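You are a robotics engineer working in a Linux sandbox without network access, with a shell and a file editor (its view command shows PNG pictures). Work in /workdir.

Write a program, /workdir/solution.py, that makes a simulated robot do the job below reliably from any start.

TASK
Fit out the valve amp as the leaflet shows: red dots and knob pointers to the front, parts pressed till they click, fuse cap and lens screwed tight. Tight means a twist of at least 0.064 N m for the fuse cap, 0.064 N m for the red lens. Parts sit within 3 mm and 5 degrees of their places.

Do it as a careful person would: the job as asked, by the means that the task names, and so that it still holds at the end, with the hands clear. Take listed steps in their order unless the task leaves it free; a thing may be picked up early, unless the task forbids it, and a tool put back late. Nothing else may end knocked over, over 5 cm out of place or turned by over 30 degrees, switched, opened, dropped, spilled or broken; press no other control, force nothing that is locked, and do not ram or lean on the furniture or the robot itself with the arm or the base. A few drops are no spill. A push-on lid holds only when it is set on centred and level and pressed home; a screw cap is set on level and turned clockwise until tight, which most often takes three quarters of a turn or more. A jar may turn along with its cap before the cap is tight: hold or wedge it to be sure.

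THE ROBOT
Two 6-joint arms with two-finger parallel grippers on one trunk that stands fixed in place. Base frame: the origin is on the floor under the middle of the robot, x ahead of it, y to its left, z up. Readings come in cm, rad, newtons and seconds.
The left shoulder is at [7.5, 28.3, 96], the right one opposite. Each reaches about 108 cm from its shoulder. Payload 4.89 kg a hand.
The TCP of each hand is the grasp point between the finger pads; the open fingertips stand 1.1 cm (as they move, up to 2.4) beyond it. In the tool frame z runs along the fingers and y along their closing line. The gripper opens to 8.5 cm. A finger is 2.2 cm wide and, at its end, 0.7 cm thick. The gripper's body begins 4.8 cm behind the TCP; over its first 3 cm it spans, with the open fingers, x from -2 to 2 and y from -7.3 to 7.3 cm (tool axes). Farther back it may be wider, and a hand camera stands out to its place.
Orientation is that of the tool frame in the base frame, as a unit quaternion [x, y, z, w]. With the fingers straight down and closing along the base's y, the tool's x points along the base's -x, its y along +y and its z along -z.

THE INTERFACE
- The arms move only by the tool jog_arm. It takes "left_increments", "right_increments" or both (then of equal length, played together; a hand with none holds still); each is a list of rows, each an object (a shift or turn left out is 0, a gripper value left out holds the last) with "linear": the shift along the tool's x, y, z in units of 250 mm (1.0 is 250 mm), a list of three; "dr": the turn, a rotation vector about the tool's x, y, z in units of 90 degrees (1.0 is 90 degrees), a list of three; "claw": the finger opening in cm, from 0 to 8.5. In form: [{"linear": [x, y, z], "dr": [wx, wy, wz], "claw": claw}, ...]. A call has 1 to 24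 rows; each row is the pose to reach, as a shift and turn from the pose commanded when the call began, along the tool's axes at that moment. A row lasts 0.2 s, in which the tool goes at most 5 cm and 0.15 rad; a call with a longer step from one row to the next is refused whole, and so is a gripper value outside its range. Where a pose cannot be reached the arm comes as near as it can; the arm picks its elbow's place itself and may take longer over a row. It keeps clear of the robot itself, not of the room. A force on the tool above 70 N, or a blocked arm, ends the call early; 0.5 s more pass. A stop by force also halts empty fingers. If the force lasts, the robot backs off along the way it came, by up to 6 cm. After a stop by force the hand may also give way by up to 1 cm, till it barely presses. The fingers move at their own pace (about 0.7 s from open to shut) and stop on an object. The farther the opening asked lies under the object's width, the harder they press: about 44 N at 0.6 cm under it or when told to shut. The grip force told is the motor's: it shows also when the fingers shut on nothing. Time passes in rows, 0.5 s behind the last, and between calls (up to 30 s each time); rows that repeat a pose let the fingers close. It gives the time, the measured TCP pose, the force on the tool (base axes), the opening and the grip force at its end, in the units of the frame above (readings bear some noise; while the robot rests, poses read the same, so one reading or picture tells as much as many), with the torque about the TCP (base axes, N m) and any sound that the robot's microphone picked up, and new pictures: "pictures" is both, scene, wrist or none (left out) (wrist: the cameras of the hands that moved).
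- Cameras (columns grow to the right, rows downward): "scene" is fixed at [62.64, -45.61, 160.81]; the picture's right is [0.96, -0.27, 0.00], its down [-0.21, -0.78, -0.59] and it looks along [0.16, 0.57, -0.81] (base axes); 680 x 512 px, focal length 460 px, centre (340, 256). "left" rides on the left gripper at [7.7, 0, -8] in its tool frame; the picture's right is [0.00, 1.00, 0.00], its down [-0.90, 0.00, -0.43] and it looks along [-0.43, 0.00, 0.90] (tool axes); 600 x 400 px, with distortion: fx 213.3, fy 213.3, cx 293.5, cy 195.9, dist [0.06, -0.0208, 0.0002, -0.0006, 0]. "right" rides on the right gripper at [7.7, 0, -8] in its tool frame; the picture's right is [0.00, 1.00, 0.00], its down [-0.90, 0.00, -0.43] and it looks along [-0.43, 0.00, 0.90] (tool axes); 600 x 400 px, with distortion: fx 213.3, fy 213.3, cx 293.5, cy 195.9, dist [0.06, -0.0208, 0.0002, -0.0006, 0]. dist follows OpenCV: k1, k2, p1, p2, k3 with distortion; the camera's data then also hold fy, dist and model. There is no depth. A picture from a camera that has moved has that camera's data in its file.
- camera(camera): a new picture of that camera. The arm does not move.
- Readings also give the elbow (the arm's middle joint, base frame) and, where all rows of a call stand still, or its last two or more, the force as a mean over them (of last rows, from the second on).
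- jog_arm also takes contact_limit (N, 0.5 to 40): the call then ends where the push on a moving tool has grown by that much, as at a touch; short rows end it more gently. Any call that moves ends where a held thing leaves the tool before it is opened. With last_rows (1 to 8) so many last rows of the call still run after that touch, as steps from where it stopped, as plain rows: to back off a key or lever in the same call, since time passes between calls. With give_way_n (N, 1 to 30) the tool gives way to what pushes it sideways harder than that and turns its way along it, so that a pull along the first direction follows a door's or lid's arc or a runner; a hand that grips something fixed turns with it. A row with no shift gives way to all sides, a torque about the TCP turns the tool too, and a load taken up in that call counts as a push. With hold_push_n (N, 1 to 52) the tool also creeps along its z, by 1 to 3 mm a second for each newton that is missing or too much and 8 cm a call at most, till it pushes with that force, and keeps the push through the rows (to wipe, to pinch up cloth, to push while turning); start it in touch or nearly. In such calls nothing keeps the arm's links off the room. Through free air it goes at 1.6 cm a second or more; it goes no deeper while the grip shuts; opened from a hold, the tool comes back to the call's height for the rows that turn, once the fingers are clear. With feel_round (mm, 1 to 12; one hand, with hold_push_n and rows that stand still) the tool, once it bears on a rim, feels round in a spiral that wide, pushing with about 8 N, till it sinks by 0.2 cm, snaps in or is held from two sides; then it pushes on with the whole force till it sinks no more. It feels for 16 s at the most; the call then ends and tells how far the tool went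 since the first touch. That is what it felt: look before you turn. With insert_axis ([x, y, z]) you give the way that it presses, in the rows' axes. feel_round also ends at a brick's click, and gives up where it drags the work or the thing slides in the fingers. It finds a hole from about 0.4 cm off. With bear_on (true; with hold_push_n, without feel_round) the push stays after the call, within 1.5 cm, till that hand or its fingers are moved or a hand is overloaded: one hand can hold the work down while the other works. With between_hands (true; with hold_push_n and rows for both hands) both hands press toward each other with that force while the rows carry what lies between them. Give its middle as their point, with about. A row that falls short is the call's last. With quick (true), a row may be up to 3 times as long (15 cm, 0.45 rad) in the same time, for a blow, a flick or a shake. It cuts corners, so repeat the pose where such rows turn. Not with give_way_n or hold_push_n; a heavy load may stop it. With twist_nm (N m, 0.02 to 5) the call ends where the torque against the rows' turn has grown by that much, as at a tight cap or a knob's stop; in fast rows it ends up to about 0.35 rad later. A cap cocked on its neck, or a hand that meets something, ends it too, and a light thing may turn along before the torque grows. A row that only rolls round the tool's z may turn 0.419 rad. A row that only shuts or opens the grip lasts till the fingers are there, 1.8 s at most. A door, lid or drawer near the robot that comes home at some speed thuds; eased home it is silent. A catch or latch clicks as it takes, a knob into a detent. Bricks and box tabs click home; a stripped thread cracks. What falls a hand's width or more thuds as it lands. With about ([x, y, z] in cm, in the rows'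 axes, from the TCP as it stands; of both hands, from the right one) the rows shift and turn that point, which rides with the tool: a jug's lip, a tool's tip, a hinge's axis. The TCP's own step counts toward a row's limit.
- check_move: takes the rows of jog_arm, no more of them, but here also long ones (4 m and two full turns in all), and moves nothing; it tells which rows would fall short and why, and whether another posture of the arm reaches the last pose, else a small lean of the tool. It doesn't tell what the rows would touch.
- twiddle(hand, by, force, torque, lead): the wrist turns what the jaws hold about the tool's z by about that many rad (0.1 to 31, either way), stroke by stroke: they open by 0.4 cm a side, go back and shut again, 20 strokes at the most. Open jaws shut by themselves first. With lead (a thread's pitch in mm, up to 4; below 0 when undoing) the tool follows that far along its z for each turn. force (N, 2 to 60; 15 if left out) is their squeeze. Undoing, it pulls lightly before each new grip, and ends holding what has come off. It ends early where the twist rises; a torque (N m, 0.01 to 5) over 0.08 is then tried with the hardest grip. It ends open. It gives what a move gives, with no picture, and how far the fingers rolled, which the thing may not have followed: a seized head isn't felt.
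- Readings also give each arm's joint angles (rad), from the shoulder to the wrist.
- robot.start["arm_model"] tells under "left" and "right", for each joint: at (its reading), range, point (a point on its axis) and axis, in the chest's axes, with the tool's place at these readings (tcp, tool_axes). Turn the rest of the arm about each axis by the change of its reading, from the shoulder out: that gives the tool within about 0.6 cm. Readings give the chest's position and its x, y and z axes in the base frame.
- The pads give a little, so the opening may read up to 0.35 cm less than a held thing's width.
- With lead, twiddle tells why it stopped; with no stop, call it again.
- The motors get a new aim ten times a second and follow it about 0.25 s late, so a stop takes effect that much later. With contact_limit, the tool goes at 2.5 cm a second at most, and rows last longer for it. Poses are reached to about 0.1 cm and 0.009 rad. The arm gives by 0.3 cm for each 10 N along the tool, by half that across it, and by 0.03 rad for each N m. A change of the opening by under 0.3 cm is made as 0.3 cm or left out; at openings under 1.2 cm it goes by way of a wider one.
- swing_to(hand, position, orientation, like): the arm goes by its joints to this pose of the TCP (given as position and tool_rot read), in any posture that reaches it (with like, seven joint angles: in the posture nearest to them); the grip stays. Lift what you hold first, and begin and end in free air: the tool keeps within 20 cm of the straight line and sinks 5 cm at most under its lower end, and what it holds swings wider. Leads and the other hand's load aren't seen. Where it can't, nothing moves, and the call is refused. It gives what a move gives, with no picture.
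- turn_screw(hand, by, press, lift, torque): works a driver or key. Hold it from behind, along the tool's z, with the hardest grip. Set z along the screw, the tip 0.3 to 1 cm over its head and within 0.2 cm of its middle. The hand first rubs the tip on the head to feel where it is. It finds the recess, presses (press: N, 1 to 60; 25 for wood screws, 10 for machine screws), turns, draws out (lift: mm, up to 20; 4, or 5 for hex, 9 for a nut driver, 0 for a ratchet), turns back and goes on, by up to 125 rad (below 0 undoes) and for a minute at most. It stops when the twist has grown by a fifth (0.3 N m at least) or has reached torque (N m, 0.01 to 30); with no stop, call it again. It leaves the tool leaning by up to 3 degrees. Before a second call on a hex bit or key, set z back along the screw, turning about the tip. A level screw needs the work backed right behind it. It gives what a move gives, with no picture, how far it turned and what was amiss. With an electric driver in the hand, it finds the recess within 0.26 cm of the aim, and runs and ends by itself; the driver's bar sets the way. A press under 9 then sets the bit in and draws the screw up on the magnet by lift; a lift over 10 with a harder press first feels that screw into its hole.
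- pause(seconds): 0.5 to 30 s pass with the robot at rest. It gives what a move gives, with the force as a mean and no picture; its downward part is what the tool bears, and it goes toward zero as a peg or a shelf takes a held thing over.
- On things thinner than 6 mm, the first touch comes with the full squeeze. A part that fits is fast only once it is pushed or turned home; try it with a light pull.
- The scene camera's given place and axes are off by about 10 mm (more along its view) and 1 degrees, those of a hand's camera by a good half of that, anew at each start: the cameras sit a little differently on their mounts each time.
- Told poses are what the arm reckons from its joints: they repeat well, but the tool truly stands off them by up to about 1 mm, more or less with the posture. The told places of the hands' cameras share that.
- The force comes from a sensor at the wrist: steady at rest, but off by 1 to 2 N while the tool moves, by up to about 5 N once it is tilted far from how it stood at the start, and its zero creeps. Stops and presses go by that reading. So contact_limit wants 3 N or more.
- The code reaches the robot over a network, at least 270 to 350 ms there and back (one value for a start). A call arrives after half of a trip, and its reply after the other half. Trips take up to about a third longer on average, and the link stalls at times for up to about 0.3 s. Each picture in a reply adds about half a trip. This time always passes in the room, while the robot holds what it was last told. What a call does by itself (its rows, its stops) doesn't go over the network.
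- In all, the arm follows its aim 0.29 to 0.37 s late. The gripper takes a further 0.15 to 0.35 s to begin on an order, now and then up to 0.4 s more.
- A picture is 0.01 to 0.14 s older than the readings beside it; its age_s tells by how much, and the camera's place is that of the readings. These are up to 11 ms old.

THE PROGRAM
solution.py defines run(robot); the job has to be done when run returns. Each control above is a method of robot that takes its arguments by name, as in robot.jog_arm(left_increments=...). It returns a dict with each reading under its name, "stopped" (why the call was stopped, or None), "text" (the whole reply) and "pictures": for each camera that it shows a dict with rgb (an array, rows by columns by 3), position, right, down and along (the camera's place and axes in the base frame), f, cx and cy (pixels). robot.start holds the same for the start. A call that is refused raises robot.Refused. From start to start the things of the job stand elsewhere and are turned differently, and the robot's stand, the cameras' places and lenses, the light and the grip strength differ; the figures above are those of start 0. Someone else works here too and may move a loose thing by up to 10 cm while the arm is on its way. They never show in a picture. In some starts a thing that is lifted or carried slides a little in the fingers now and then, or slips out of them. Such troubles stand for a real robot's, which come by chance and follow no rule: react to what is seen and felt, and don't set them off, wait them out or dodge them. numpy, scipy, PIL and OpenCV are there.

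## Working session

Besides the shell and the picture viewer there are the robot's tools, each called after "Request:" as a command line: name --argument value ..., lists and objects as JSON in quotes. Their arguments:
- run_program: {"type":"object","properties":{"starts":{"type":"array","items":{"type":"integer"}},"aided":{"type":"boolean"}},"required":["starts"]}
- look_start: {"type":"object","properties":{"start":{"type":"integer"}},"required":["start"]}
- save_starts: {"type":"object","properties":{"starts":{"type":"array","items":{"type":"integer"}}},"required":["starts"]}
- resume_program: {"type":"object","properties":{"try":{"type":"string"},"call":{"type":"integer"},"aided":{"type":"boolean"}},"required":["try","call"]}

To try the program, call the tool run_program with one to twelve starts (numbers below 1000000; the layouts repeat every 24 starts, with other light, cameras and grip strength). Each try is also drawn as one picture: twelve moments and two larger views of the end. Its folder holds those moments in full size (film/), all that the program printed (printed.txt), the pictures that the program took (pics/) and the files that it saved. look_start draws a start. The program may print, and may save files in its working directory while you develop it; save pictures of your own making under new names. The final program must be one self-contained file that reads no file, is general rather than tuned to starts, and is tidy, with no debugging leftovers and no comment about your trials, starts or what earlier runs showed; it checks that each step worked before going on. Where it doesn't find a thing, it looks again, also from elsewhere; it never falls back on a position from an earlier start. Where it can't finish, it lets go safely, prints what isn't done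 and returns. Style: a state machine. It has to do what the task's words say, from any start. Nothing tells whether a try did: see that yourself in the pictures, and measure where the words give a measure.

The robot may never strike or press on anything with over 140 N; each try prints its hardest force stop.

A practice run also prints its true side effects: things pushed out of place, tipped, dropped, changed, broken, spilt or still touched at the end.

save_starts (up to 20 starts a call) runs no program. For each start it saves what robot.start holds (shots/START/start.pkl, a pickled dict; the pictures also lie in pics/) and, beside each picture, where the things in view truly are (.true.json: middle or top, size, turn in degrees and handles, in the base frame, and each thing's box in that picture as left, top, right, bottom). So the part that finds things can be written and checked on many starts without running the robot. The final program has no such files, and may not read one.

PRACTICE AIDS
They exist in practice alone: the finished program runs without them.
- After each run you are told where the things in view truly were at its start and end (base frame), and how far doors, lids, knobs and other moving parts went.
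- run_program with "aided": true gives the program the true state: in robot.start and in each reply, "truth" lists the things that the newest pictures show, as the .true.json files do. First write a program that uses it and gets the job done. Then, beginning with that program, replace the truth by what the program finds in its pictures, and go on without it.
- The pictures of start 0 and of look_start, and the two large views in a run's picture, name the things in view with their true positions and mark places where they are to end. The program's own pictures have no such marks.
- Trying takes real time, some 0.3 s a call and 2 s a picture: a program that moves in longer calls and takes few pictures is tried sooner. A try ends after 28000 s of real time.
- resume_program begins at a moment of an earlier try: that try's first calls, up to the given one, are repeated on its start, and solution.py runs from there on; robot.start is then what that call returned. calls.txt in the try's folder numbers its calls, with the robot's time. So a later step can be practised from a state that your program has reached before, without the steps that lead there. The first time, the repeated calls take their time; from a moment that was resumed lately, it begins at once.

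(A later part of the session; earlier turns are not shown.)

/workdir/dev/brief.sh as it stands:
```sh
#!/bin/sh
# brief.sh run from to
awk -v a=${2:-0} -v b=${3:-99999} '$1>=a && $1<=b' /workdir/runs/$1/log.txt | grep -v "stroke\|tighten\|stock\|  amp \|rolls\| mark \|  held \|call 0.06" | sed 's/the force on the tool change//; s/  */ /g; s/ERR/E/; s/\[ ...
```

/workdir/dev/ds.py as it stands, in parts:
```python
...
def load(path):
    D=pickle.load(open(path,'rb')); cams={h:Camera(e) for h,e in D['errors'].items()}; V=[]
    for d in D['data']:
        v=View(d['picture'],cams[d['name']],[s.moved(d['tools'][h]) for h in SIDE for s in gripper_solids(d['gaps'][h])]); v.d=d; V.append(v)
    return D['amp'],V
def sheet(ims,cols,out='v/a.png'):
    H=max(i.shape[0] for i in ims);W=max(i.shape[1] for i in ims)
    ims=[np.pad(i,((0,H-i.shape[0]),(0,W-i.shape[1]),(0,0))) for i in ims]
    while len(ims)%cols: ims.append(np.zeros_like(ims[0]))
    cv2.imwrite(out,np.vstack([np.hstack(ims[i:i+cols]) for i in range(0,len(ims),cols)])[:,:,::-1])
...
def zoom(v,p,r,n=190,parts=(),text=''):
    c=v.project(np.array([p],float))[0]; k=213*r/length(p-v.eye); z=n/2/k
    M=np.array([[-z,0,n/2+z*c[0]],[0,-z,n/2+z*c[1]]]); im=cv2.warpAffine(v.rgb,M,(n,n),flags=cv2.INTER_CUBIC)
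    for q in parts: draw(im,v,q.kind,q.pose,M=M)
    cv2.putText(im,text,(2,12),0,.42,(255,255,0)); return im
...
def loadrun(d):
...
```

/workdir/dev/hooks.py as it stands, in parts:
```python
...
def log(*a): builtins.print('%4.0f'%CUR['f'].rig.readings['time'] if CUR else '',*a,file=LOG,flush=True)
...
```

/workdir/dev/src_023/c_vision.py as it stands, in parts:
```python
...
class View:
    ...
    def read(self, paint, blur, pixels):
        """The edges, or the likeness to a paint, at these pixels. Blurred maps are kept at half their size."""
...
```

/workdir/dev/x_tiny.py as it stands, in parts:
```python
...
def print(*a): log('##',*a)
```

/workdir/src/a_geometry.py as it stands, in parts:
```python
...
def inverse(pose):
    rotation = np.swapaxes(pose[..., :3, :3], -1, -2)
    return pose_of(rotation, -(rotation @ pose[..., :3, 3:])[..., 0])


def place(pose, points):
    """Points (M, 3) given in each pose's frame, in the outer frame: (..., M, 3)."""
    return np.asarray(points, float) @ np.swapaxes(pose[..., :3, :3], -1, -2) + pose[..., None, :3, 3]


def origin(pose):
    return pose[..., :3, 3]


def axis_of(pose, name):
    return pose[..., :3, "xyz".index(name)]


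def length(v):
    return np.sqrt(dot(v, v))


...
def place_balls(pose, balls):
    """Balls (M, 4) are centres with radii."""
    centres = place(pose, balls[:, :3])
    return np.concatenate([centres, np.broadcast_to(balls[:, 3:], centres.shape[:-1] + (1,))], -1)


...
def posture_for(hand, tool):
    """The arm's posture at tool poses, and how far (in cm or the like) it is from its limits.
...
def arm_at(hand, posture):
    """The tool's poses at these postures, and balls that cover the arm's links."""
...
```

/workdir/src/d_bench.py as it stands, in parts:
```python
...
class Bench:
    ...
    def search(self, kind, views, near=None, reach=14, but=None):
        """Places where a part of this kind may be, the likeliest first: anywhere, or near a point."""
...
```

```bash
cd /workdir && cat > /tmp/t.py <<'E'
exec(open('dev/ds.py').read())
for d in ('028_start31','028_start33'):
    D=pickle.load(open(f'runs/{d}/shots.pkl','rb')); last=None; prev=None
    for x in D['data']:
        T=[t for t in x['truth'] or [] if t['name']=='black power valve']
        if len(T)==2:
            c=np.array(T[0]['centre'])
            if last is not None and length(c-last)>.25:
                print(d,prev['time'],x['time'],x['state'],x['name'],c-last)
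                for y in (prev,x):
                    t=y['tools'][x['name']]; po=posture_for(x['name'],t)[0]; b=place_balls(inverse(D['amp']),arm_at(x['name'],po)[1]); print('   ',place(inverse(D['amp']),[origin(t)]),axis_of(t,'z'),po,b[-3:].ravel())
            last=c; prev=x
E
python /tmp/t.py; grep -n "passed its limit\|passed" runs/028_start31/log.txt | cut -c1-200; awk '$0 ~ /^ *[0-9]/' runs/028_start31/calls.txt | sed -n 1,3p | cut -c1-200
```

```text
028_start31 2775.3 2785.1 look_around right [-0.6  6.2  0. ]
    [[ 10.35 -14.07   3.28]] [-0.2   0.18 -0.96] [ 0.16 79.02 12.03  0.17  1.36  2.54] [  6.52 -26.57  28.32   4.5    5.47 -19.95  28.32   5.8   15.2  -18.4   26.59   5.8 ]
    [[ 7.09 -9.63 10.31]] [ 0.03 -0.07 -1.  ] [ 0.3  74.52 18.06 -0.01  1.65 -0.31] [ -1.24 -17.19  34.35   4.5   -3.22 -10.79  34.35   5.8    6.33  -7.84  34.43   5.8 ]
028_start31 3976.0 3982.0 inspect right [0.6 0.  0. ]
    [[-5.15 25.52  3.8 ]] [ 0.71  0.41 -0.57] [ 0.73 70.9  -6.77 -0.95  1.74  2.92] [-22.2    6.77   9.52   4.5  -26.68  11.75   9.52   5.8  -22.35  15.64  17.66   5.8 ]
    [[-2.59 26.46  2.83]] [ 0.67  0.04 -0.74] [ 0.79 78.6  -1.14 -0.59  2.04  2.48] [-19.92  14.97  15.15   4.5  -24.68  19.69  15.15   5.8  -18.85  25.58  20.73   5.8 ]
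028_start33 4405.2 4415.7 look_around left [-0.8 -3.6  0. ]
    [[10.62 -8.55  5.87]] [-0.15 -0.31 -0.94] [-0.19 78.8  13.19  0.1   1.23 -2.61] [ 5.73  7.38 29.55  4.5   4.5   0.8  29.55  5.8  14.28 -1.04 28.58  5.8 ]
    [[ -2.08 -11.41  10.08]] [ 0.43  0.28 -0.86] [-0.5  63.68 11.75 -0.28  2.04  0.49] [-17.73  -7.8   28.1    4.5  -20.93 -13.69  28.1    5.8  -12.48 -18.28  30.82   5.8 ]
253:3978    call F [-1.1 -2.5  2.5] M0.250 gap 8.52   the force on the tool passed
254:3978 ## inspect: the right arm did not get through: stopped in row 6 (right hand): the force on the tool passed its limit at 70 N (the readings are from after the stop); the commanded pose is now 
1 4.4 s jog_arm
2 11.3 s jog_arm
3 16.4 s jog_arm
```

```bash
cd /workdir && cat > /tmp/t.py <<'E'
exec(open('dev/ds.py').read())
ims=[]
for d in sorted(glob.glob('runs/028*')):
    d=d[5:]; D,V=loadrun(d); m=re.search(r'(\d+) DROP lens \[(.*?)\]',open(f'runs/{d}/log.txt').read()); t=int(m[1]); p=np.array(m[2].split(),float); p[2]=-5
    W=[v for v in V if v.d['time']>t and v.d['state']=='look_around'][:4]
    ims.append(zoom(W[0],place(D['amp'],[p])[0],13,380,text=d[-2:]+str(p)))
sheet(ims,4)
E
python /tmp/t.py
```

```text
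Traceback (most recent call last):
  File "/tmp/t.py", line 4, in <module>
    d=d[5:]; D,V=loadrun(d); m=re.search(r'(\d+) DROP lens \[(.*?)\]',open(f'runs/{d}/log.txt').read()); t=int(m[1]); p=np.array(m[2].split(),float); p[2]=-5
                                                                                                               ~^^^
TypeError: 'NoneType' object is not subscriptable
```

View /workdir/v/a.png

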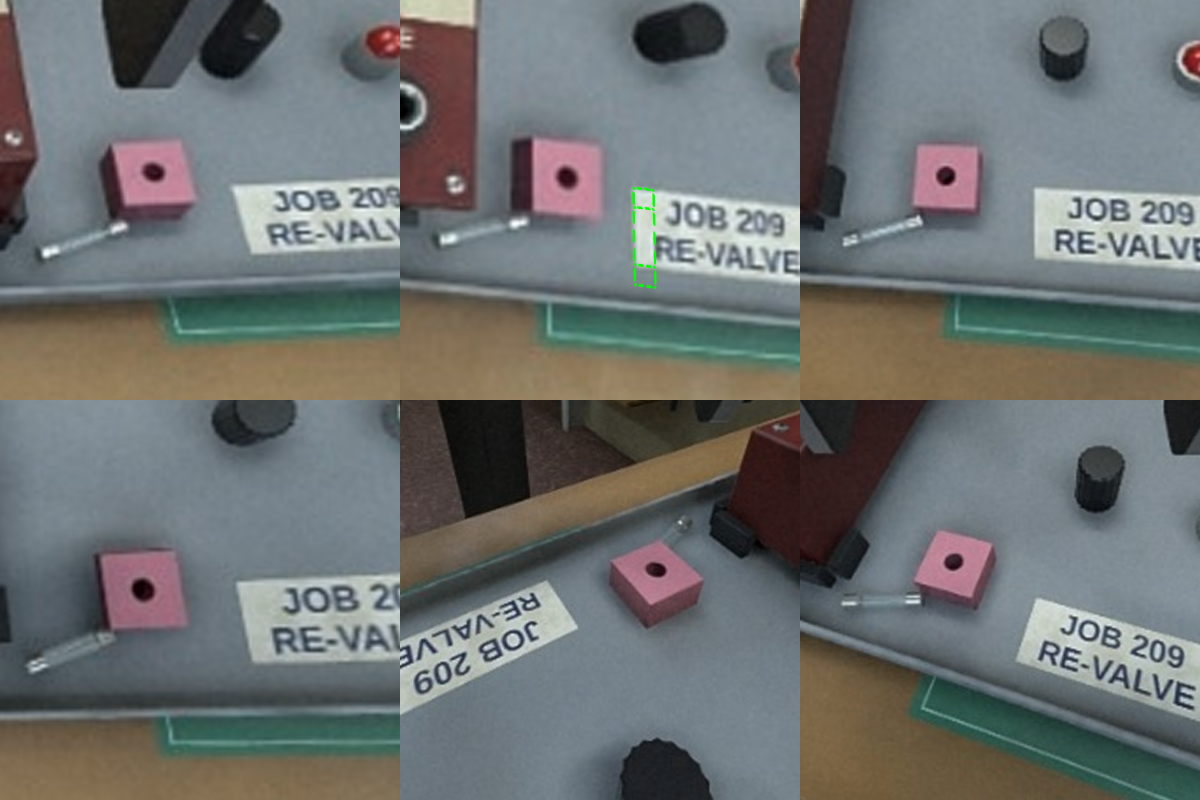

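```bash
cd /workdir && cat > /tmp/t.py <<'E'
exec(open('dev/ds.py').read())
ims=[]
for d in sorted(glob.glob('runs/028*')):
    d=d[5:]; m=re.search(r'(\d+) DROP lens \[(.*?)\]',open(f'runs/{d}/log.txt').read())
    if not m: continue
    D,V=loadrun(d);t=int(m[1]); p=np.array(m[2].split(),float); p[2]=-5
    W=[v for v in V if v.d['time']>t and v.d['state']=='look_around'][:4]
    ims.append(zoom(W[0],place(D['amp'],[p])[0],10,300,text=d[-2:]+str(p)))
sheet(ims,4)
E
python /tmp/t.py; for f in runs/028*; do grep -A3 "DROP lens" $f/log.txt | tail -1 | cut -c1-100; done
```

```text
2542   exam r 3 lens [  7.1 -16.6  82.8   1.    0.    0. ] m0.29 
1257   stock cag45 rec37 pow42 pow40 cap35 cap38 kno43 kno38 kno36 shi46 shi35 shi24 sma44 sma37 len
2585   stock cag50 rec42 pow44 pow41 cap48 cap41 kno54 kno50 kno48 shi48 shi48 shi40 sma40 sma31
1200   stock cag50 rec38 pow37 pow36 cap39 cap34 kno56 kno45 kno43 shi47 shi42 shi39 sma39 sma27
 888   stock cag52 rec39 cap40 cap40 kno50 kno46 kno44 shi52 shi49 shi40 sma45 sma45 sma42 pow31
2039   stock cag47 rec36 cap31 cap38 kno50 kno44 kno39 shi50 shi47 shi42 sma43 sma36 sma35 pow25 len
```

View /workdir/v/a.png

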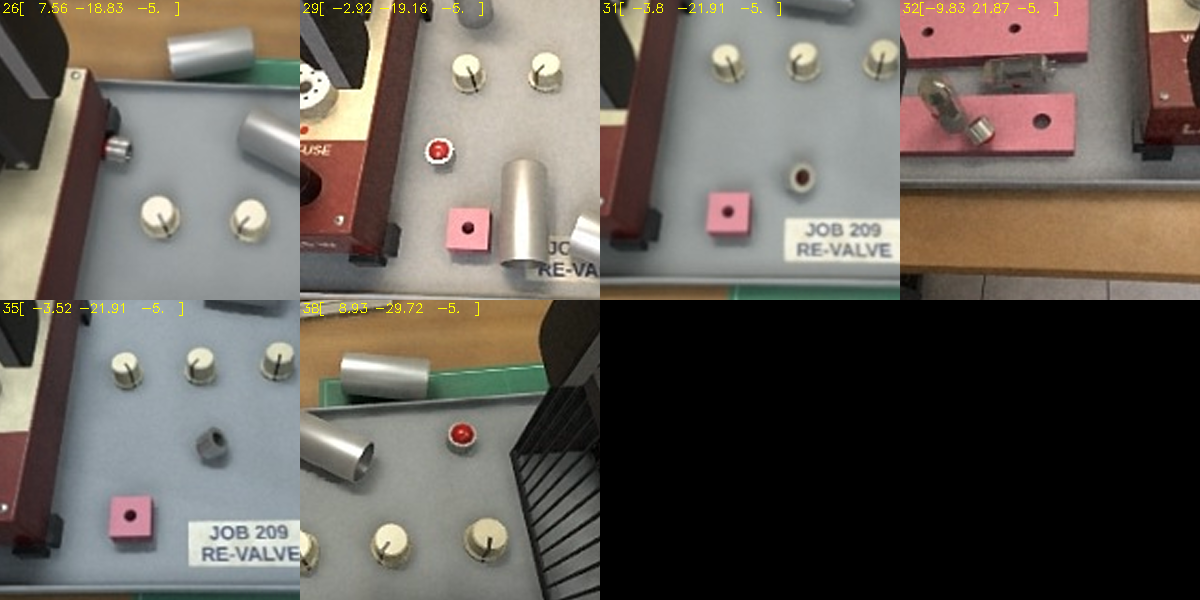

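```bash
cd /workdir && echo == 35; awk '$1<520' runs/028_start35/log.txt | grep -v "stock" | cut -c1-130 | head -32; echo == 33; dev/brief.sh 028_start33 0 700 | head -24
```

```text
== 35
  87   amp [76.51 18.45 79.69] -0.09 ['left', 'right'] True
 126   exam r 2 lens [ -3.4 -30.6   0.    0.    0.1   0. ] m0.43 
 147   exam l 3 capacitor [ -3.   42.3 107.    1.   -0.3 -11.4] m0.40 ERR[-0.03 -0.03  0.11] tilt92
 162   exam l 3 capacitor [  1.3  48.3 214.6   1.    0.    0.5] m0.40 ERR[-0.05 -0.    0.04] tilt90
 173   exam l 2 power valve [  7.   28.5 180.    3.    0.    0. ] m0.33 ERR[ 0.01 -0.03  0.03] tilt0 yaw29.9
 173   mark 2 ERR[ 0.01 -0.03  0.03] tilt0 yaw0.6
 173   plan 1.2 left tilt0 lean0 tip5.2 w 2.9 -> None
 192 DROP power valve [ 5.78 11.52  7.92] tilt0
 196 ## carry: dropped
 198 ## the power valve has slid in the fingers
 204 ## the power valve has slid in the fingers
 204   held ERR[-0.28 -0.03  0.71] tilt2 yaw4.1
 210    call 4.5 F [ 0.  -0.5  0.7] M0.010 gap 2.49 over1.72  the force on the tool change
 218    hemmed -1@1.86 0@1.93 0@1.90 -0@1.68 False
 225    call 8 4 F [-0.9  0.1  2.8] M0.020 gap 2.12 over1.03  the held thing left the tool h: [0.13, -0.22, 0.28]
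 227    call 4.5 F [-0.3  0.2  2.3] M0.010 gap 2.12 over1.04  the force on the tool change
 227 ## enter: the power valve catches on something
 229 ## the power valve is no longer where it was
 251   exam l 2 power valve [  6.9  35.  180.    3.    0.    0. ] m0.35 ERR[ 0.01 -0.03  0.03] tilt0 yaw-25.1
 251   mark 2 ERR[ 0.01 -0.03  0.03] tilt0 yaw-0.8
 251   plan 1.7 left tilt0 lean0 tip4.9 w 2.9 -> None
 271   held mark [-0.21  0.35] ERR[-0.02  0.04 -0.01] tilt0 yaw-1.3
 278    call 4.5 F [ 0.1 -0.3  1.4] M0.030 gap 2.87 over0.11  the force on the tool change
 280   held mark [0.34 0.34] ERR[-0.01  0.03  0.  ] tilt0 yaw-1.0
 290    press 6@0.10 14@0.10 19@0.09 24@-0.02 0@-0.01 click
 294 ## power valve fitted
 305   exam l 2 knob [ -2.7 -20.    0.    0.   -0.    0. ] m0.50 ERR[-0.01 -0.02 -0.01] tilt0 yaw129.9
 305   mark 2 ERR[-0.01 -0.02 -0.01] tilt0 yaw3.0
 305   plan 3.3 left tilt0 lean0 tip0.5 w 2.0 -> None
 328   held mark [-7.46  0.45] ERR[-0.05 -0.02 -0.11] tilt1 yaw-1.7
 335    call 4.5 F [ 0.1 -0.2  1. ] M0.010 gap 1.97 over-0.02  the force on the tool change
 336   held mark [-2.53  0.43] ERR[-0.01  0.02 -0.13] tilt1 yaw-2.4
== 33
 126 exam r 2 cage [-0. -36. -0.2 0. -0. 0. ] m0.46 
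 136 exam r 2 lens [-3.4 -30.6 0. 0. 0.1 0. ] m0.43 
 154 exam l 3 capacitor [-14.4 27.5 267.2 1. 0.1 -0.4] m0.38 E[-0.01 0.02 0.02] tilt90
 172 exam l 3 capacitor [-5.6 43.2 337.7 1. 0. -1.2] m0.37 E[-0.04 0.07 -0.05] tilt90
 182 exam l 2 rectifier [7. 22. 180. 3. 0.1 0. ] m0.32 E[-0.05 -0.02 0.01] tilt0 yaw-15.0
 182 plan 1.3 left tilt0 lean0 tip5.2 w 3.56 -> None
 201 DROP rectifier [5.75 -0.04 6.66] tilt0
 204 ## carry: dropped
 206 ## the rectifier is no longer where it was
 380 exam l 0 rectifier [22.1 19.5 88.4 1. -0.1 -1.7] m0.19 E[20.26 22.24 -6.12] tilt83
 396 exam l 0 rectifier [10.2 -9.3 271.4 1. 0.1 -0.8] m0.22 E[9.08 -7.35 -4.3 ] tilt88
 480 exam l 0 rectifier [10.3 11.3 273.5 1. -0.1 0.7] m0.23 E[9.15 13.23 -5.23] tilt88
 495 exam l 0 rectifier [10.3 1.6 273.7 1. -0.1 0.3] m0.18 E[9.17 3.61 -5.33] tilt88
 562 ## can't find a rectifier
 562 SKIP rectifier
 582 exam l 2 knob [-2.6 -20. 0. 0. 0. 0. ] m0.49 E[0.03 -0. 0.01] tilt0 yaw130.0
 582 plan 3.3 left tilt0 lean0 tip0.5 w 2.0 -> None
 614 call 4.5 F [0.4 -0.2 3.3] M0.020 gap 1.98 over0.15 
 626 press 9@0.14 16@0.12 22@0.10 26@-0.02 1@-0.02 click
 630 ## knob fitted
 646 exam r 2 fuse [-8.4 -21. 180. 3. 0. 0. ] m0.24 E[0.06 0.01 -0.04] tilt0
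 646 plan 3.1 right tilt0 lean0 tip2.0 w 0.6 -> None
 666 DROP fuse [-3.92 -21.66 -0.53] tilt37
 670 ## carry: dropped
```

```bash
cd /workdir && for s in 26 29 32 33 35 38 64; do echo == $s; dev/brief.sh 028_start$s | awk '/DROP fuse \[/{p=1} p{print} /SKIP fuse|fuse fitted/{exit}' | grep -v "carry: dropped\|no longer" | head -11 | cut -c1-92; done
```

```text
== 26
 658 DROP fuse [-8.62 -28.33 -2.98] tilt36
 707 exam r 3 fuse [-9.3 -28.4 92.1 1. 0. 0. ] m0.26 E[-0.08 -1.15 0.09] tilt90
 726 exam r 3 fuse [-9.3 -28.4 92.9 1. 0. 0. ] m0.29 E[-0.07 -1.19 0.09] tilt90
 726 plan 33.9 left tilt45 lean45 tip0.1 w 0.6 -> [-9. -27. 180. 1. 0. 0.]
 741 ## pick: the fuse does not show at its place
 764 exam r 3 fuse [-9.3 -28.4 90.9 1. 0. 0. ] m0.28 E[-0.09 -1.21 0.09] tilt90
 764 plan 33.8 left tilt45 lean45 tip0.1 w 0.6 -> [-9. -27. 180. 1. 0. 0.]
 791 ## pick: missed the fuse
 811 exam l 3 fuse [-9.2 -27.3 119.4 1. 0. 0. ] m0.31 E[0.03 -0.04 0.09] tilt90
 811 plan 5.3 right tilt90 lean7 tip1.6 w 3.2 -> [8.5 -21. 180. 1. 0. 0. ]
 851 call 4.5 F [0.1 0.8 0.7] M0.010 gap 3.2 over-0.01 
== 29
 672 DROP fuse [-1.08 36.62 -0.05] tilt37
 716 exam l 3 fuse [-1.2 34.3 87.8 1. 0. 0. ] m0.34 E[0.11 -0.04 0.04] tilt90
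 734 exam l 3 fuse [-1.2 34.3 87.8 1. 0. 0. ] m0.36 E[0.08 -0.02 0.04] tilt90
 734 plan 31.0 left tilt120 lean30 tip3.8 w 0.6 -> [-10. 27. 270. 1. 0. 0.]
 771 call 4.5 F [1.1 0. -0.9] M-0.020 gap 0.65 over-0.04 
 790 exam l 3 fuse [-10.1 27. 269.8 1. 0. 0. ] m0.34 E[0.05 -0.04 0.04] tilt90
 790 plan 15.7 left tilt45 lean47 tip2.0 w 0.6 -> None
 820 call 4.5 F [1.8 0.4 -2. ] M-0.100 gap 0.65 over0.18 
 825 ## fuse fitted
== 32
 563 DROP fuse [-9.22 -20.91 -2.51] tilt39
 608 exam r 3 fuse [-13.7 -19.8 4.4 1. 0. 0. ] m0.31 E[0. 0.11 -0.24] tilt59
 625 exam r 3 fuse [-13.6 -19.7 5.6 1. 0. 0. ] m0.30 E[0.06 0.14 -0.23] tilt59
 625 plan 24.2 left tilt90 lean15 tip0.9 w 0.6 -> [-10. 35. 270. 1. 0. 0.]
 671 call 4.5 F [0.6 -1.7 0.1] M0.060 gap 0.65 over0.18 
 689 exam l 3 fuse [-10. 34.9 269.2 1. 0. 0. ] m0.44 E[-0.02 -0.02 -0.03] tilt90
 689 plan 16.9 left tilt45 lean52 tip2.0 w 0.6 -> None
 722 call 4.5 F [-0.5 -0.3 -1. ] M0.080 gap 0.65 over1.84 
 737 press -1@1.55 -1@1.17 -1@0.84 -1@0.46 1@0.16 5@0.10 9@0.10 -0@0.10 
 742 ## fuse fitted
== 33
 666 DROP fuse [-3.92 -21.66 -0.53] tilt37
 708 exam r 3 fuse [-10.1 -24.7 181.5 1. 0. 0. ] m0.25 E[-6.62 -4.8 -0.06] tilt90
 725 exam r 3 fuse [-9.5 -24.6 180. 1. 0. 0. ] m0.20 E[-6.03 -4.77 -0.06] tilt90
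 725 plan 15.8 left tilt38 lean52 tip1.6 w 0.6 -> None
 743 ## pick: the fuse does not show at its place
 768 exam r 3 fuse [-10.1 -24.7 181.5 1. 0. 0. ] m0.23 E[-6.65 -4.8 -0.06] tilt90
 768 plan 16.7 right tilt38 lean52 tip1.6 w 0.6 -> None
 791 ## pick: missed the fuse
 805 exam r 3 fuse [-9.5 -24.6 180. 1. 0. 0. ] m0.23 E[-6.06 -4.75 -0.06] tilt90
 805 plan 5.4 right tilt90 lean0 tip1.6 w 3.2 -> [-3.5 -20. 0. 1. 0. 0. ]
 828 ## pick: missed the fuse
== 35
 378 DROP fuse [-7.07 -28.01 -1.49] tilt53
 427 exam r 3 fuse [-8.4 -27.4 150.5 1. 0. 0. ] m0.33 E[-0.08 -0.17 -0.01] tilt90
 444 exam r 3 fuse [-8.5 -27.5 152.8 1. 0. 0. ] m0.34 E[-0.15 -0.19 -0.01] tilt90
 444 plan 15.6 right tilt38 lean52 tip2.1 w 0.6 -> None
 482 call 4.5 F [0.7 2.5 0.2] M-0.260 gap 0.64 over0.10 
 486 ## fuse fitted
== 38
 401 DROP fuse [-8.58 -25.13 -3.05] tilt33
 444 exam r 3 fuse [-9.6 -24.3 307.4 1. 0. 0. ] m0.34 E[-0.11 -0.11 -0.03] tilt90
 444 ## inspect: no way to move the fuse
 471 exam l 3 fuse [-9.6 -24.3 307.6 1. 0. 0. ] m0.31 E[-0.19 -0.11 -0.03] tilt90
 471 plan 6.1 left tilt90 lean0 tip1.6 w 3.2 -> [-2.5 24. 90. 1. 0. 0. ]
 511 call 4.5 F [-1. 0.3 1.3] M-0.010 gap 3.2 over-0.01 
 529 exam l 3 fuse [-4.8 24. 86.1 1. 0. 0. ] m0.34 E[-0.12 -0.06 -0.03] tilt90
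 529 ## inspect: no way to move the fuse
 548 exam l 3 fuse [-4.6 24. 90. 1. 0. 0. ] m0.35 E[0.05 -0.05 -0.03] tilt90
 548 plan 5.2 left tilt90 lean7 tip1.6 w 3.2 -> [-1. 20. 0. 1. 0. 0.]
 578 call 4.5 F [-1.1 -0.1 1.1] M0.000 gap 3.2 over-0.07 
== 64
```

```bash
cd /workdir && ls && wc -l src/*.py && cat build.sh && cat dev/sub.py && cat src/e_motion.py
```

```text
build.sh
dev
log.txt
pics
runs
shots
solution.py
src
start0
tools_list.py
v
   274 src/a_geometry.py
   287 src/b_models.py
   401 src/c_vision.py
   341 src/d_bench.py
   249 src/e_motion.py
   211 src/f_planning.py
   577 src/g_fitter.py
  2340 total
#!/bin/sh
# ./build.sh -> final file; ./build.sh dev [extra.py] -> with logging hooks
cd /workdir; cat src/[a-z]*.py > solution.py
[ "$1" = dev ] && cat dev/hooks.py $2 >> solution.py
python -c "import solution" && wc -l solution.py
def sub(f,a,b,n=1):
    s=open(f).read(); assert s.count(a)>=1,(f,a); assert n==0 or s.count(a)==n,(f,a,s.count(a)); open(f,'w').write(s.replace(a,b))
A,B,C,D,E,F,G=['/workdir/src/'+x+'.py' for x in('a_geometry','b_models','c_vision','d_bench','e_motion','f_planning','g_fitter')]
H='/workdir/dev/hooks.py'


# ---------------------------------------------------------------- moving the arms

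class Setback(Exception):
    """A step did not work; the state machine decides how to go on."""


class Rig:
    """The robot with its newest readings, and what each hand holds."""

    def __init__(self, robot, bench):
        self.robot, self.bench, self.readings = robot, bench, dict(robot.start)
        self.cameras = {name: Camera() for name in ("scene", *SIDE)}
        self.held, self.parked, self.clicked = dict.fromkeys(SIDE), set(), False

    def tool(self, hand):
        return pose_of(Rotation.from_quat(self.readings[hand + "_tool_rot"]).as_matrix(),
                       self.readings[hand + "_position"])

    def gap(self, hand):
        return round(float(np.clip(self.readings[hand + "_finger_gap"], 0, WIDE_OPEN)), 1)

    def force(self, hand):
        return np.array(self.readings[hand + "_wrist_force"])

    def pinches(self, hand):
        """Whether the fingers press on something between them."""
        return self.readings[hand + "_grip_force"] > 3 and self.gap(hand) > 0.15

    def call(self, control, **arguments):
        try:
            reply = getattr(self.robot, control)(**arguments)
        except self.robot.Refused as refusal:
            raise Setback(f"{control} was refused: {refusal}")
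        self.readings.update(reply)
        self.clicked |= "snap" in str(reply.get("heard"))
        return reply

    def view(self, name, picture=None):
        picture = picture or self.call("camera", camera=name)["pictures"][name]
        screens = [solid.moved(self.tool(hand)) for hand in SIDE for solid in gripper_solids(self.gap(hand))]
        return View(picture, self.cameras[name], screens, self.tool(name) if name in SIDE else None)

    def jog(self, hand, poses, claw=None, **options):
        """Go through these tool poses, a row each, till a call is stopped."""
        for first in range(0, len(poses), 24):
            steps = inverse(self.tool(hand)) @ poses[first:first + 24]
            turns = Rotation.from_matrix(steps[:, :3, :3]).as_rotvec()
            rows = [{"linear": (origin(step) / 25).tolist(), "dr": (by / (np.pi / 2)).tolist()}
                    for step, by in zip(steps, turns)]
            if claw is not None:
                rows = [dict(row, claw=float(claw)) for row in rows]
            reply = self.call("jog_arm", **{hand + "_increments": rows}, **options)
            if reply["stopped"]:
                break
        return reply

    def grip(self, hand, claw):
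        return self.call("jog_arm", **{hand + "_increments": [{"claw": float(claw)}]})

    def follow(self, hand, path, step, claw=None, **options):
        """Follow a finely drawn path, easing in and out, at `step` cm a row."""
        change = inverse(path[:-1]) @ path[1:]
        turns = Rotation.from_matrix(change[:, :3, :3]).magnitude()
        progress = np.r_[0, np.cumsum(np.maximum(length(origin(change)) / step, turns / 0.125))]
        total = progress[-1]
        rows = int(total + 1.5) + 1
        pace = np.minimum(np.minimum(np.arange(1, rows + 1), np.arange(rows, 0, -1)), 2)
        at = np.interp(np.cumsum(pace) / pace.sum() * total, progress, np.arange(len(path)))
        below = np.minimum(at.astype(int), len(change) - 1)
        poses = path[below] @ part_way(change[below], at - below)
        return self.jog(hand, poses, claw, **options)

    def slide(self, hand, goal, step=1.0, claw=None, **options):
        """Go straight to the goal."""
        start = self.tool(hand)
        return self.follow(hand, start @ part_way(inverse(start) @ goal, np.linspace(0, 1, 9)), step, claw, **options)

    def settle(self, hand, goal):
        for _ in range(2):
            miss = inverse(self.tool(hand)) @ goal
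            if length(origin(miss)) < 0.04 and Rotation.from_matrix(miss[:3, :3]).magnitude() < 0.004:
                return
            self.slide(hand, goal)

    def balls(self, hand, gap=None):
        """Balls that cover the gripper and what it holds, in the tool's frame."""
        balls, held = gripper_balls(self.gap(hand) if gap is None else gap), self.held[hand]
        return np.concatenate([balls, place_balls(held.pose, held.kind.balls)]) if held else balls

    def body(self, hand):
        """Balls that cover a whole arm where it is now."""
        tool = self.tool(hand)
        return np.concatenate([place_balls(tool, self.balls(hand)), arm_at(hand, posture_for(hand, tool)[0])[1]])

    def route(self, hand, goal, claw=None):
        """The shortest of a family of arches to the goal that keeps clear of everything."""
        start, end = posture_for(hand, np.array([self.tool(hand), goal]))[0]
        balls = self.balls(hand) if claw is None else np.concatenate([self.balls(hand), gripper_balls(claw)])
        solids, other = self.bench.obstacles(), self.body(OTHER[hand])
        t = np.linspace(0, 1, 41)[:, None]
        blend = t ** 3 * (10 - 15 * t + 6 * t * t)
        best = (-np.inf, None)
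        arches = sorted(product((0, 3, 6, 10, 15, 21, 28), (0, 6, 14, 24)), key=lambda arch: arch[0] + 1.5 * arch[1])
        for lift, back in [(None, 0), *arches]:
            postures = start + blend * (end - start)
            nearest = np.minimum(postures[:, 1], NEAREST)
            if lift is not None:
                top = max(start[2], end[2]) + lift
                postures[:, 2] += (1 - t[:, 0] ** 5 - (1 - t[:, 0]) ** 5) * (top - postures[:, 2])
                postures[:, 1] -= back * np.sin(np.pi * t[:, 0]) ** 2
            limit = max(REACH - 1.5, length(start[1:3]), length(end[1:3]))
            postures[:, 1] = np.clip(postures[:, 1], nearest, np.sqrt(limit ** 2 - postures[:, 2] ** 2))
            path, arm = arm_at(hand, postures)
            moving = np.concatenate([place_balls(path, balls), arm], 1)
            room = np.minimum(clearance(moving, solids), gap_between(moving, other) - 1)
            gone = np.r_[0, np.cumsum(length(np.diff(origin(path), axis=0)))]
            wanted = np.minimum(np.minimum(room[0] + 0.2 * gone, room[-1] + 0.2 * (gone[-1] - gone)) - 0.15, 2.2)
            best = max(best, ((room - wanted).min(), path), key=lambda option: option[0])
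            if best[0] >= 0:
                break
        if best[0] < -0.7:
            raise Setback(f"no clear way for the {hand} arm")
        return np.concatenate([[self.tool(hand)], best[1][1:]])

    def travel(self, hand, goal, claw=None):
        """Go to the goal through free air, with the other arm out of the way."""
        self.park(OTHER[hand])
        self.parked.discard(hand)
        self.fly(hand, goal, claw)

    def fly(self, hand, goal, claw=None):
        cramped = claw and clearance(place_balls(self.tool(hand), gripper_balls(claw)), self.bench.obstacles()) < 1
        path = self.route(hand, goal, None if cramped else claw)
        reply = self.follow(hand, path, 2.6 if self.held[hand] else 4.0, None if cramped else claw)
        if reply["stopped"] or length(origin(self.tool(hand)) - origin(goal)) > 1.5:
            raise Setback(f"the {hand} arm did not get through: {reply['stopped']}")
        if cramped:
            self.grip(hand, claw)

    def park(self, hand):
        """Draw the arm back, out of the other's way."""
        if hand in self.parked:
            return
        middle = heading(origin(self.bench.amp) - shoulder(hand))
        swing, far, high = grid(np.arange(-10, 61, 10), (42, 50), (104, 112))
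        tools = (shift(*shoulder(hand)[:2], high) @ turn("z", middle + SIDE[hand] * swing) @ shift(far)
                 @ turn("z", 180) @ POINTING_DOWN)
        posture, slack = posture_for(hand, tools)
        moving = np.concatenate([place_balls(tools, self.balls(hand)), arm_at(hand, posture)[1]], 1)
        room = clearance(moving, self.bench.obstacles(), cap=5)
        self.fly(hand, tools[np.argmax(10 * room + np.minimum(slack, 5) - 0.2 * np.abs(swing - 50) - 0.1 * (far + high))])
        self.parked.add(hand)

    def viewpoints(self, hand, target, toward, distance, roll=None):
        """Tool poses, best first, whose camera sees the target from about `toward` and `distance`."""
        count = 2500
        spread = RANDOM.uniform(0, 1, (count, 1)) ** 2
        ways = unit(unit(toward) + 0.7 * spread * RANDOM.normal(size=(count, 3)))
        far = distance * (1 + 1.2 * spread[:, 0] * RANDOM.uniform(0, 1, count))
        sight = turn("y", -RANDOM.uniform(12, 28, count)) @ turn("x", RANDOM.uniform(-10, 10, count))
        tools = aimed(target + ways * far[:, None], -ways, RANDOM.normal(size=(count, 3)))
        tools = tools @ inverse(sight) @ shift(*-CAMERA_IN_TOOL)
        posture, slack = posture_for(hand, tools)
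        now = posture_for(hand, self.tool(hand))[0]
        cost = (angle(ways, toward) / 12 + 5 * np.log(far / distance) + angle(axis_of(tools, "z"), -UP) / 50
                + 0.5 * np.abs(posture - now)[:, 3:].sum(1))
        if roll is not None:
            cost += angle(axis_of(tools, "x")[:, :2], roll[:2]) / 20
        solids, other = self.bench.obstacles(), self.body(OTHER[hand])
        for solid in self.bench.solids():
            cost += 4 * (solid.depth(target, ways.astype(np.float32)) < far)
        reached = np.flatnonzero(slack > 1.5)
        for these in np.array_split(reached[np.argsort(cost[reached])], 5):
            moving = np.concatenate([place_balls(tools[these], self.balls(hand, WIDE_OPEN)),
                                     arm_at(hand, posture[these])[1]], 1)
            high = (moving[..., 2] - moving[..., 3]).min(1) > PLATE_HEIGHT + TABLE + 7
            yield from tools[these[high & (clearance(moving, solids) > 1.5) & (gap_between(moving, other) > 3)]]

    def look(self, hand, target, toward, distance, roll=None):
        """A picture of the target, or None if the hand can't get one."""
        self.park(OTHER[hand])
        for tool in islice(self.viewpoints(hand, target, toward, distance, roll), 4):
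            try:
                self.route(hand, tool, WIDE_OPEN)
            except Setback:
                continue
            self.travel(hand, tool, WIDE_OPEN)
            return self.still_view(hand)

    def still_view(self, hand):
        self.call("jog_arm", **{hand + "_increments": [{}]})
        return self.view(hand)

    def lower(self, hand, depth):
        """Go straight down till something is touched, or by this depth."""
        return self.slide(hand, shift(z=-depth) @ self.tool(hand), 0.5, contact_limit=4.5)

    def feel_round(self, hand, millimetres):
        """Feel round for the hole under a light push; tells whether the part sank into it."""
        down = -UP @ self.tool(hand)[:3, :3]
        slant = {"insert_axis": down.tolist()} if down[2] < 0.995 else {}
        rows = {hand + "_increments": [{}] * 8}
        return self.call("jog_arm", **rows, hold_push_n=8, feel_round=millimetres, **slant)["stopped"]

    def give_way(self, hand, free):
        """Go along with a push from the side till the force is about what it was in free air."""
        for _ in range(4):
            aside = (self.force(hand) - free) * [1, 1, 0]
            if length(aside) > 3:
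                self.nudge(hand, 0.02 * aside)

    def nudge(self, hand, way):
        """Move the arm's aim by this vector, whether or not the tool can follow."""
        way = way @ self.tool(hand)[:3, :3] / 25
        return self.call("jog_arm", **{hand + "_increments": [{"linear": (way * min(i / 3, 1)).tolist()} for i in range(1, 6)]})

    def press(self, hand, force, travel):
        """Press down harder and harder till it clicks, slides, or has gone this far or hard; then ease off."""
        start, depth, last = origin(self.tool(hand)), 0.0, 0.0
        while not self.clicked and depth < 5 and start[2] - self.tool(hand)[2, 3] < travel:
            now = self.force(hand)[2]
            if now > force - 2 or 20 < now < last + 2:
                break
            step, last = float(np.clip(0.04 * (force - now), 0.1, 0.35)), now
            if self.nudge(hand, -step * UP)["stopped"]:
                return
            depth += step
        self.nudge(hand, origin(self.tool(hand)) - (start - depth * UP))

    def twist(self, hand):
        """The torque against a clockwise turn, as a mean of the last reading and a new one."""
        last = self.readings[hand + "_moment"][2]
        return (last + self.call("pause", seconds=0.5)[hand + "_moment"][2]) / 2

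    def is_hemmed_in(self, hand):
        """Whether the held part, lifted a little, meets a wall on either side."""
        across, pushes = axis_of(self.tool(hand), "y"), []
        for way in (0.2 * UP, 0.35 * across, -0.7 * across, 0.35 * across - 0.2 * UP):
            self.nudge(hand, way)
            pushes.append(dot(self.force(hand), across))
        return min(pushes[0] - pushes[1], pushes[2] - pushes[0]) > 2


def part_way(step, share):
    """A share of a step: its shift along a straight line, its turn about a fixed axis."""
    turns = Rotation.from_matrix(step[..., :3, :3]).as_rotvec()
    return pose_of(spin(turns * share[:, None])[:, :3, :3], origin(step) * share[:, None])
```

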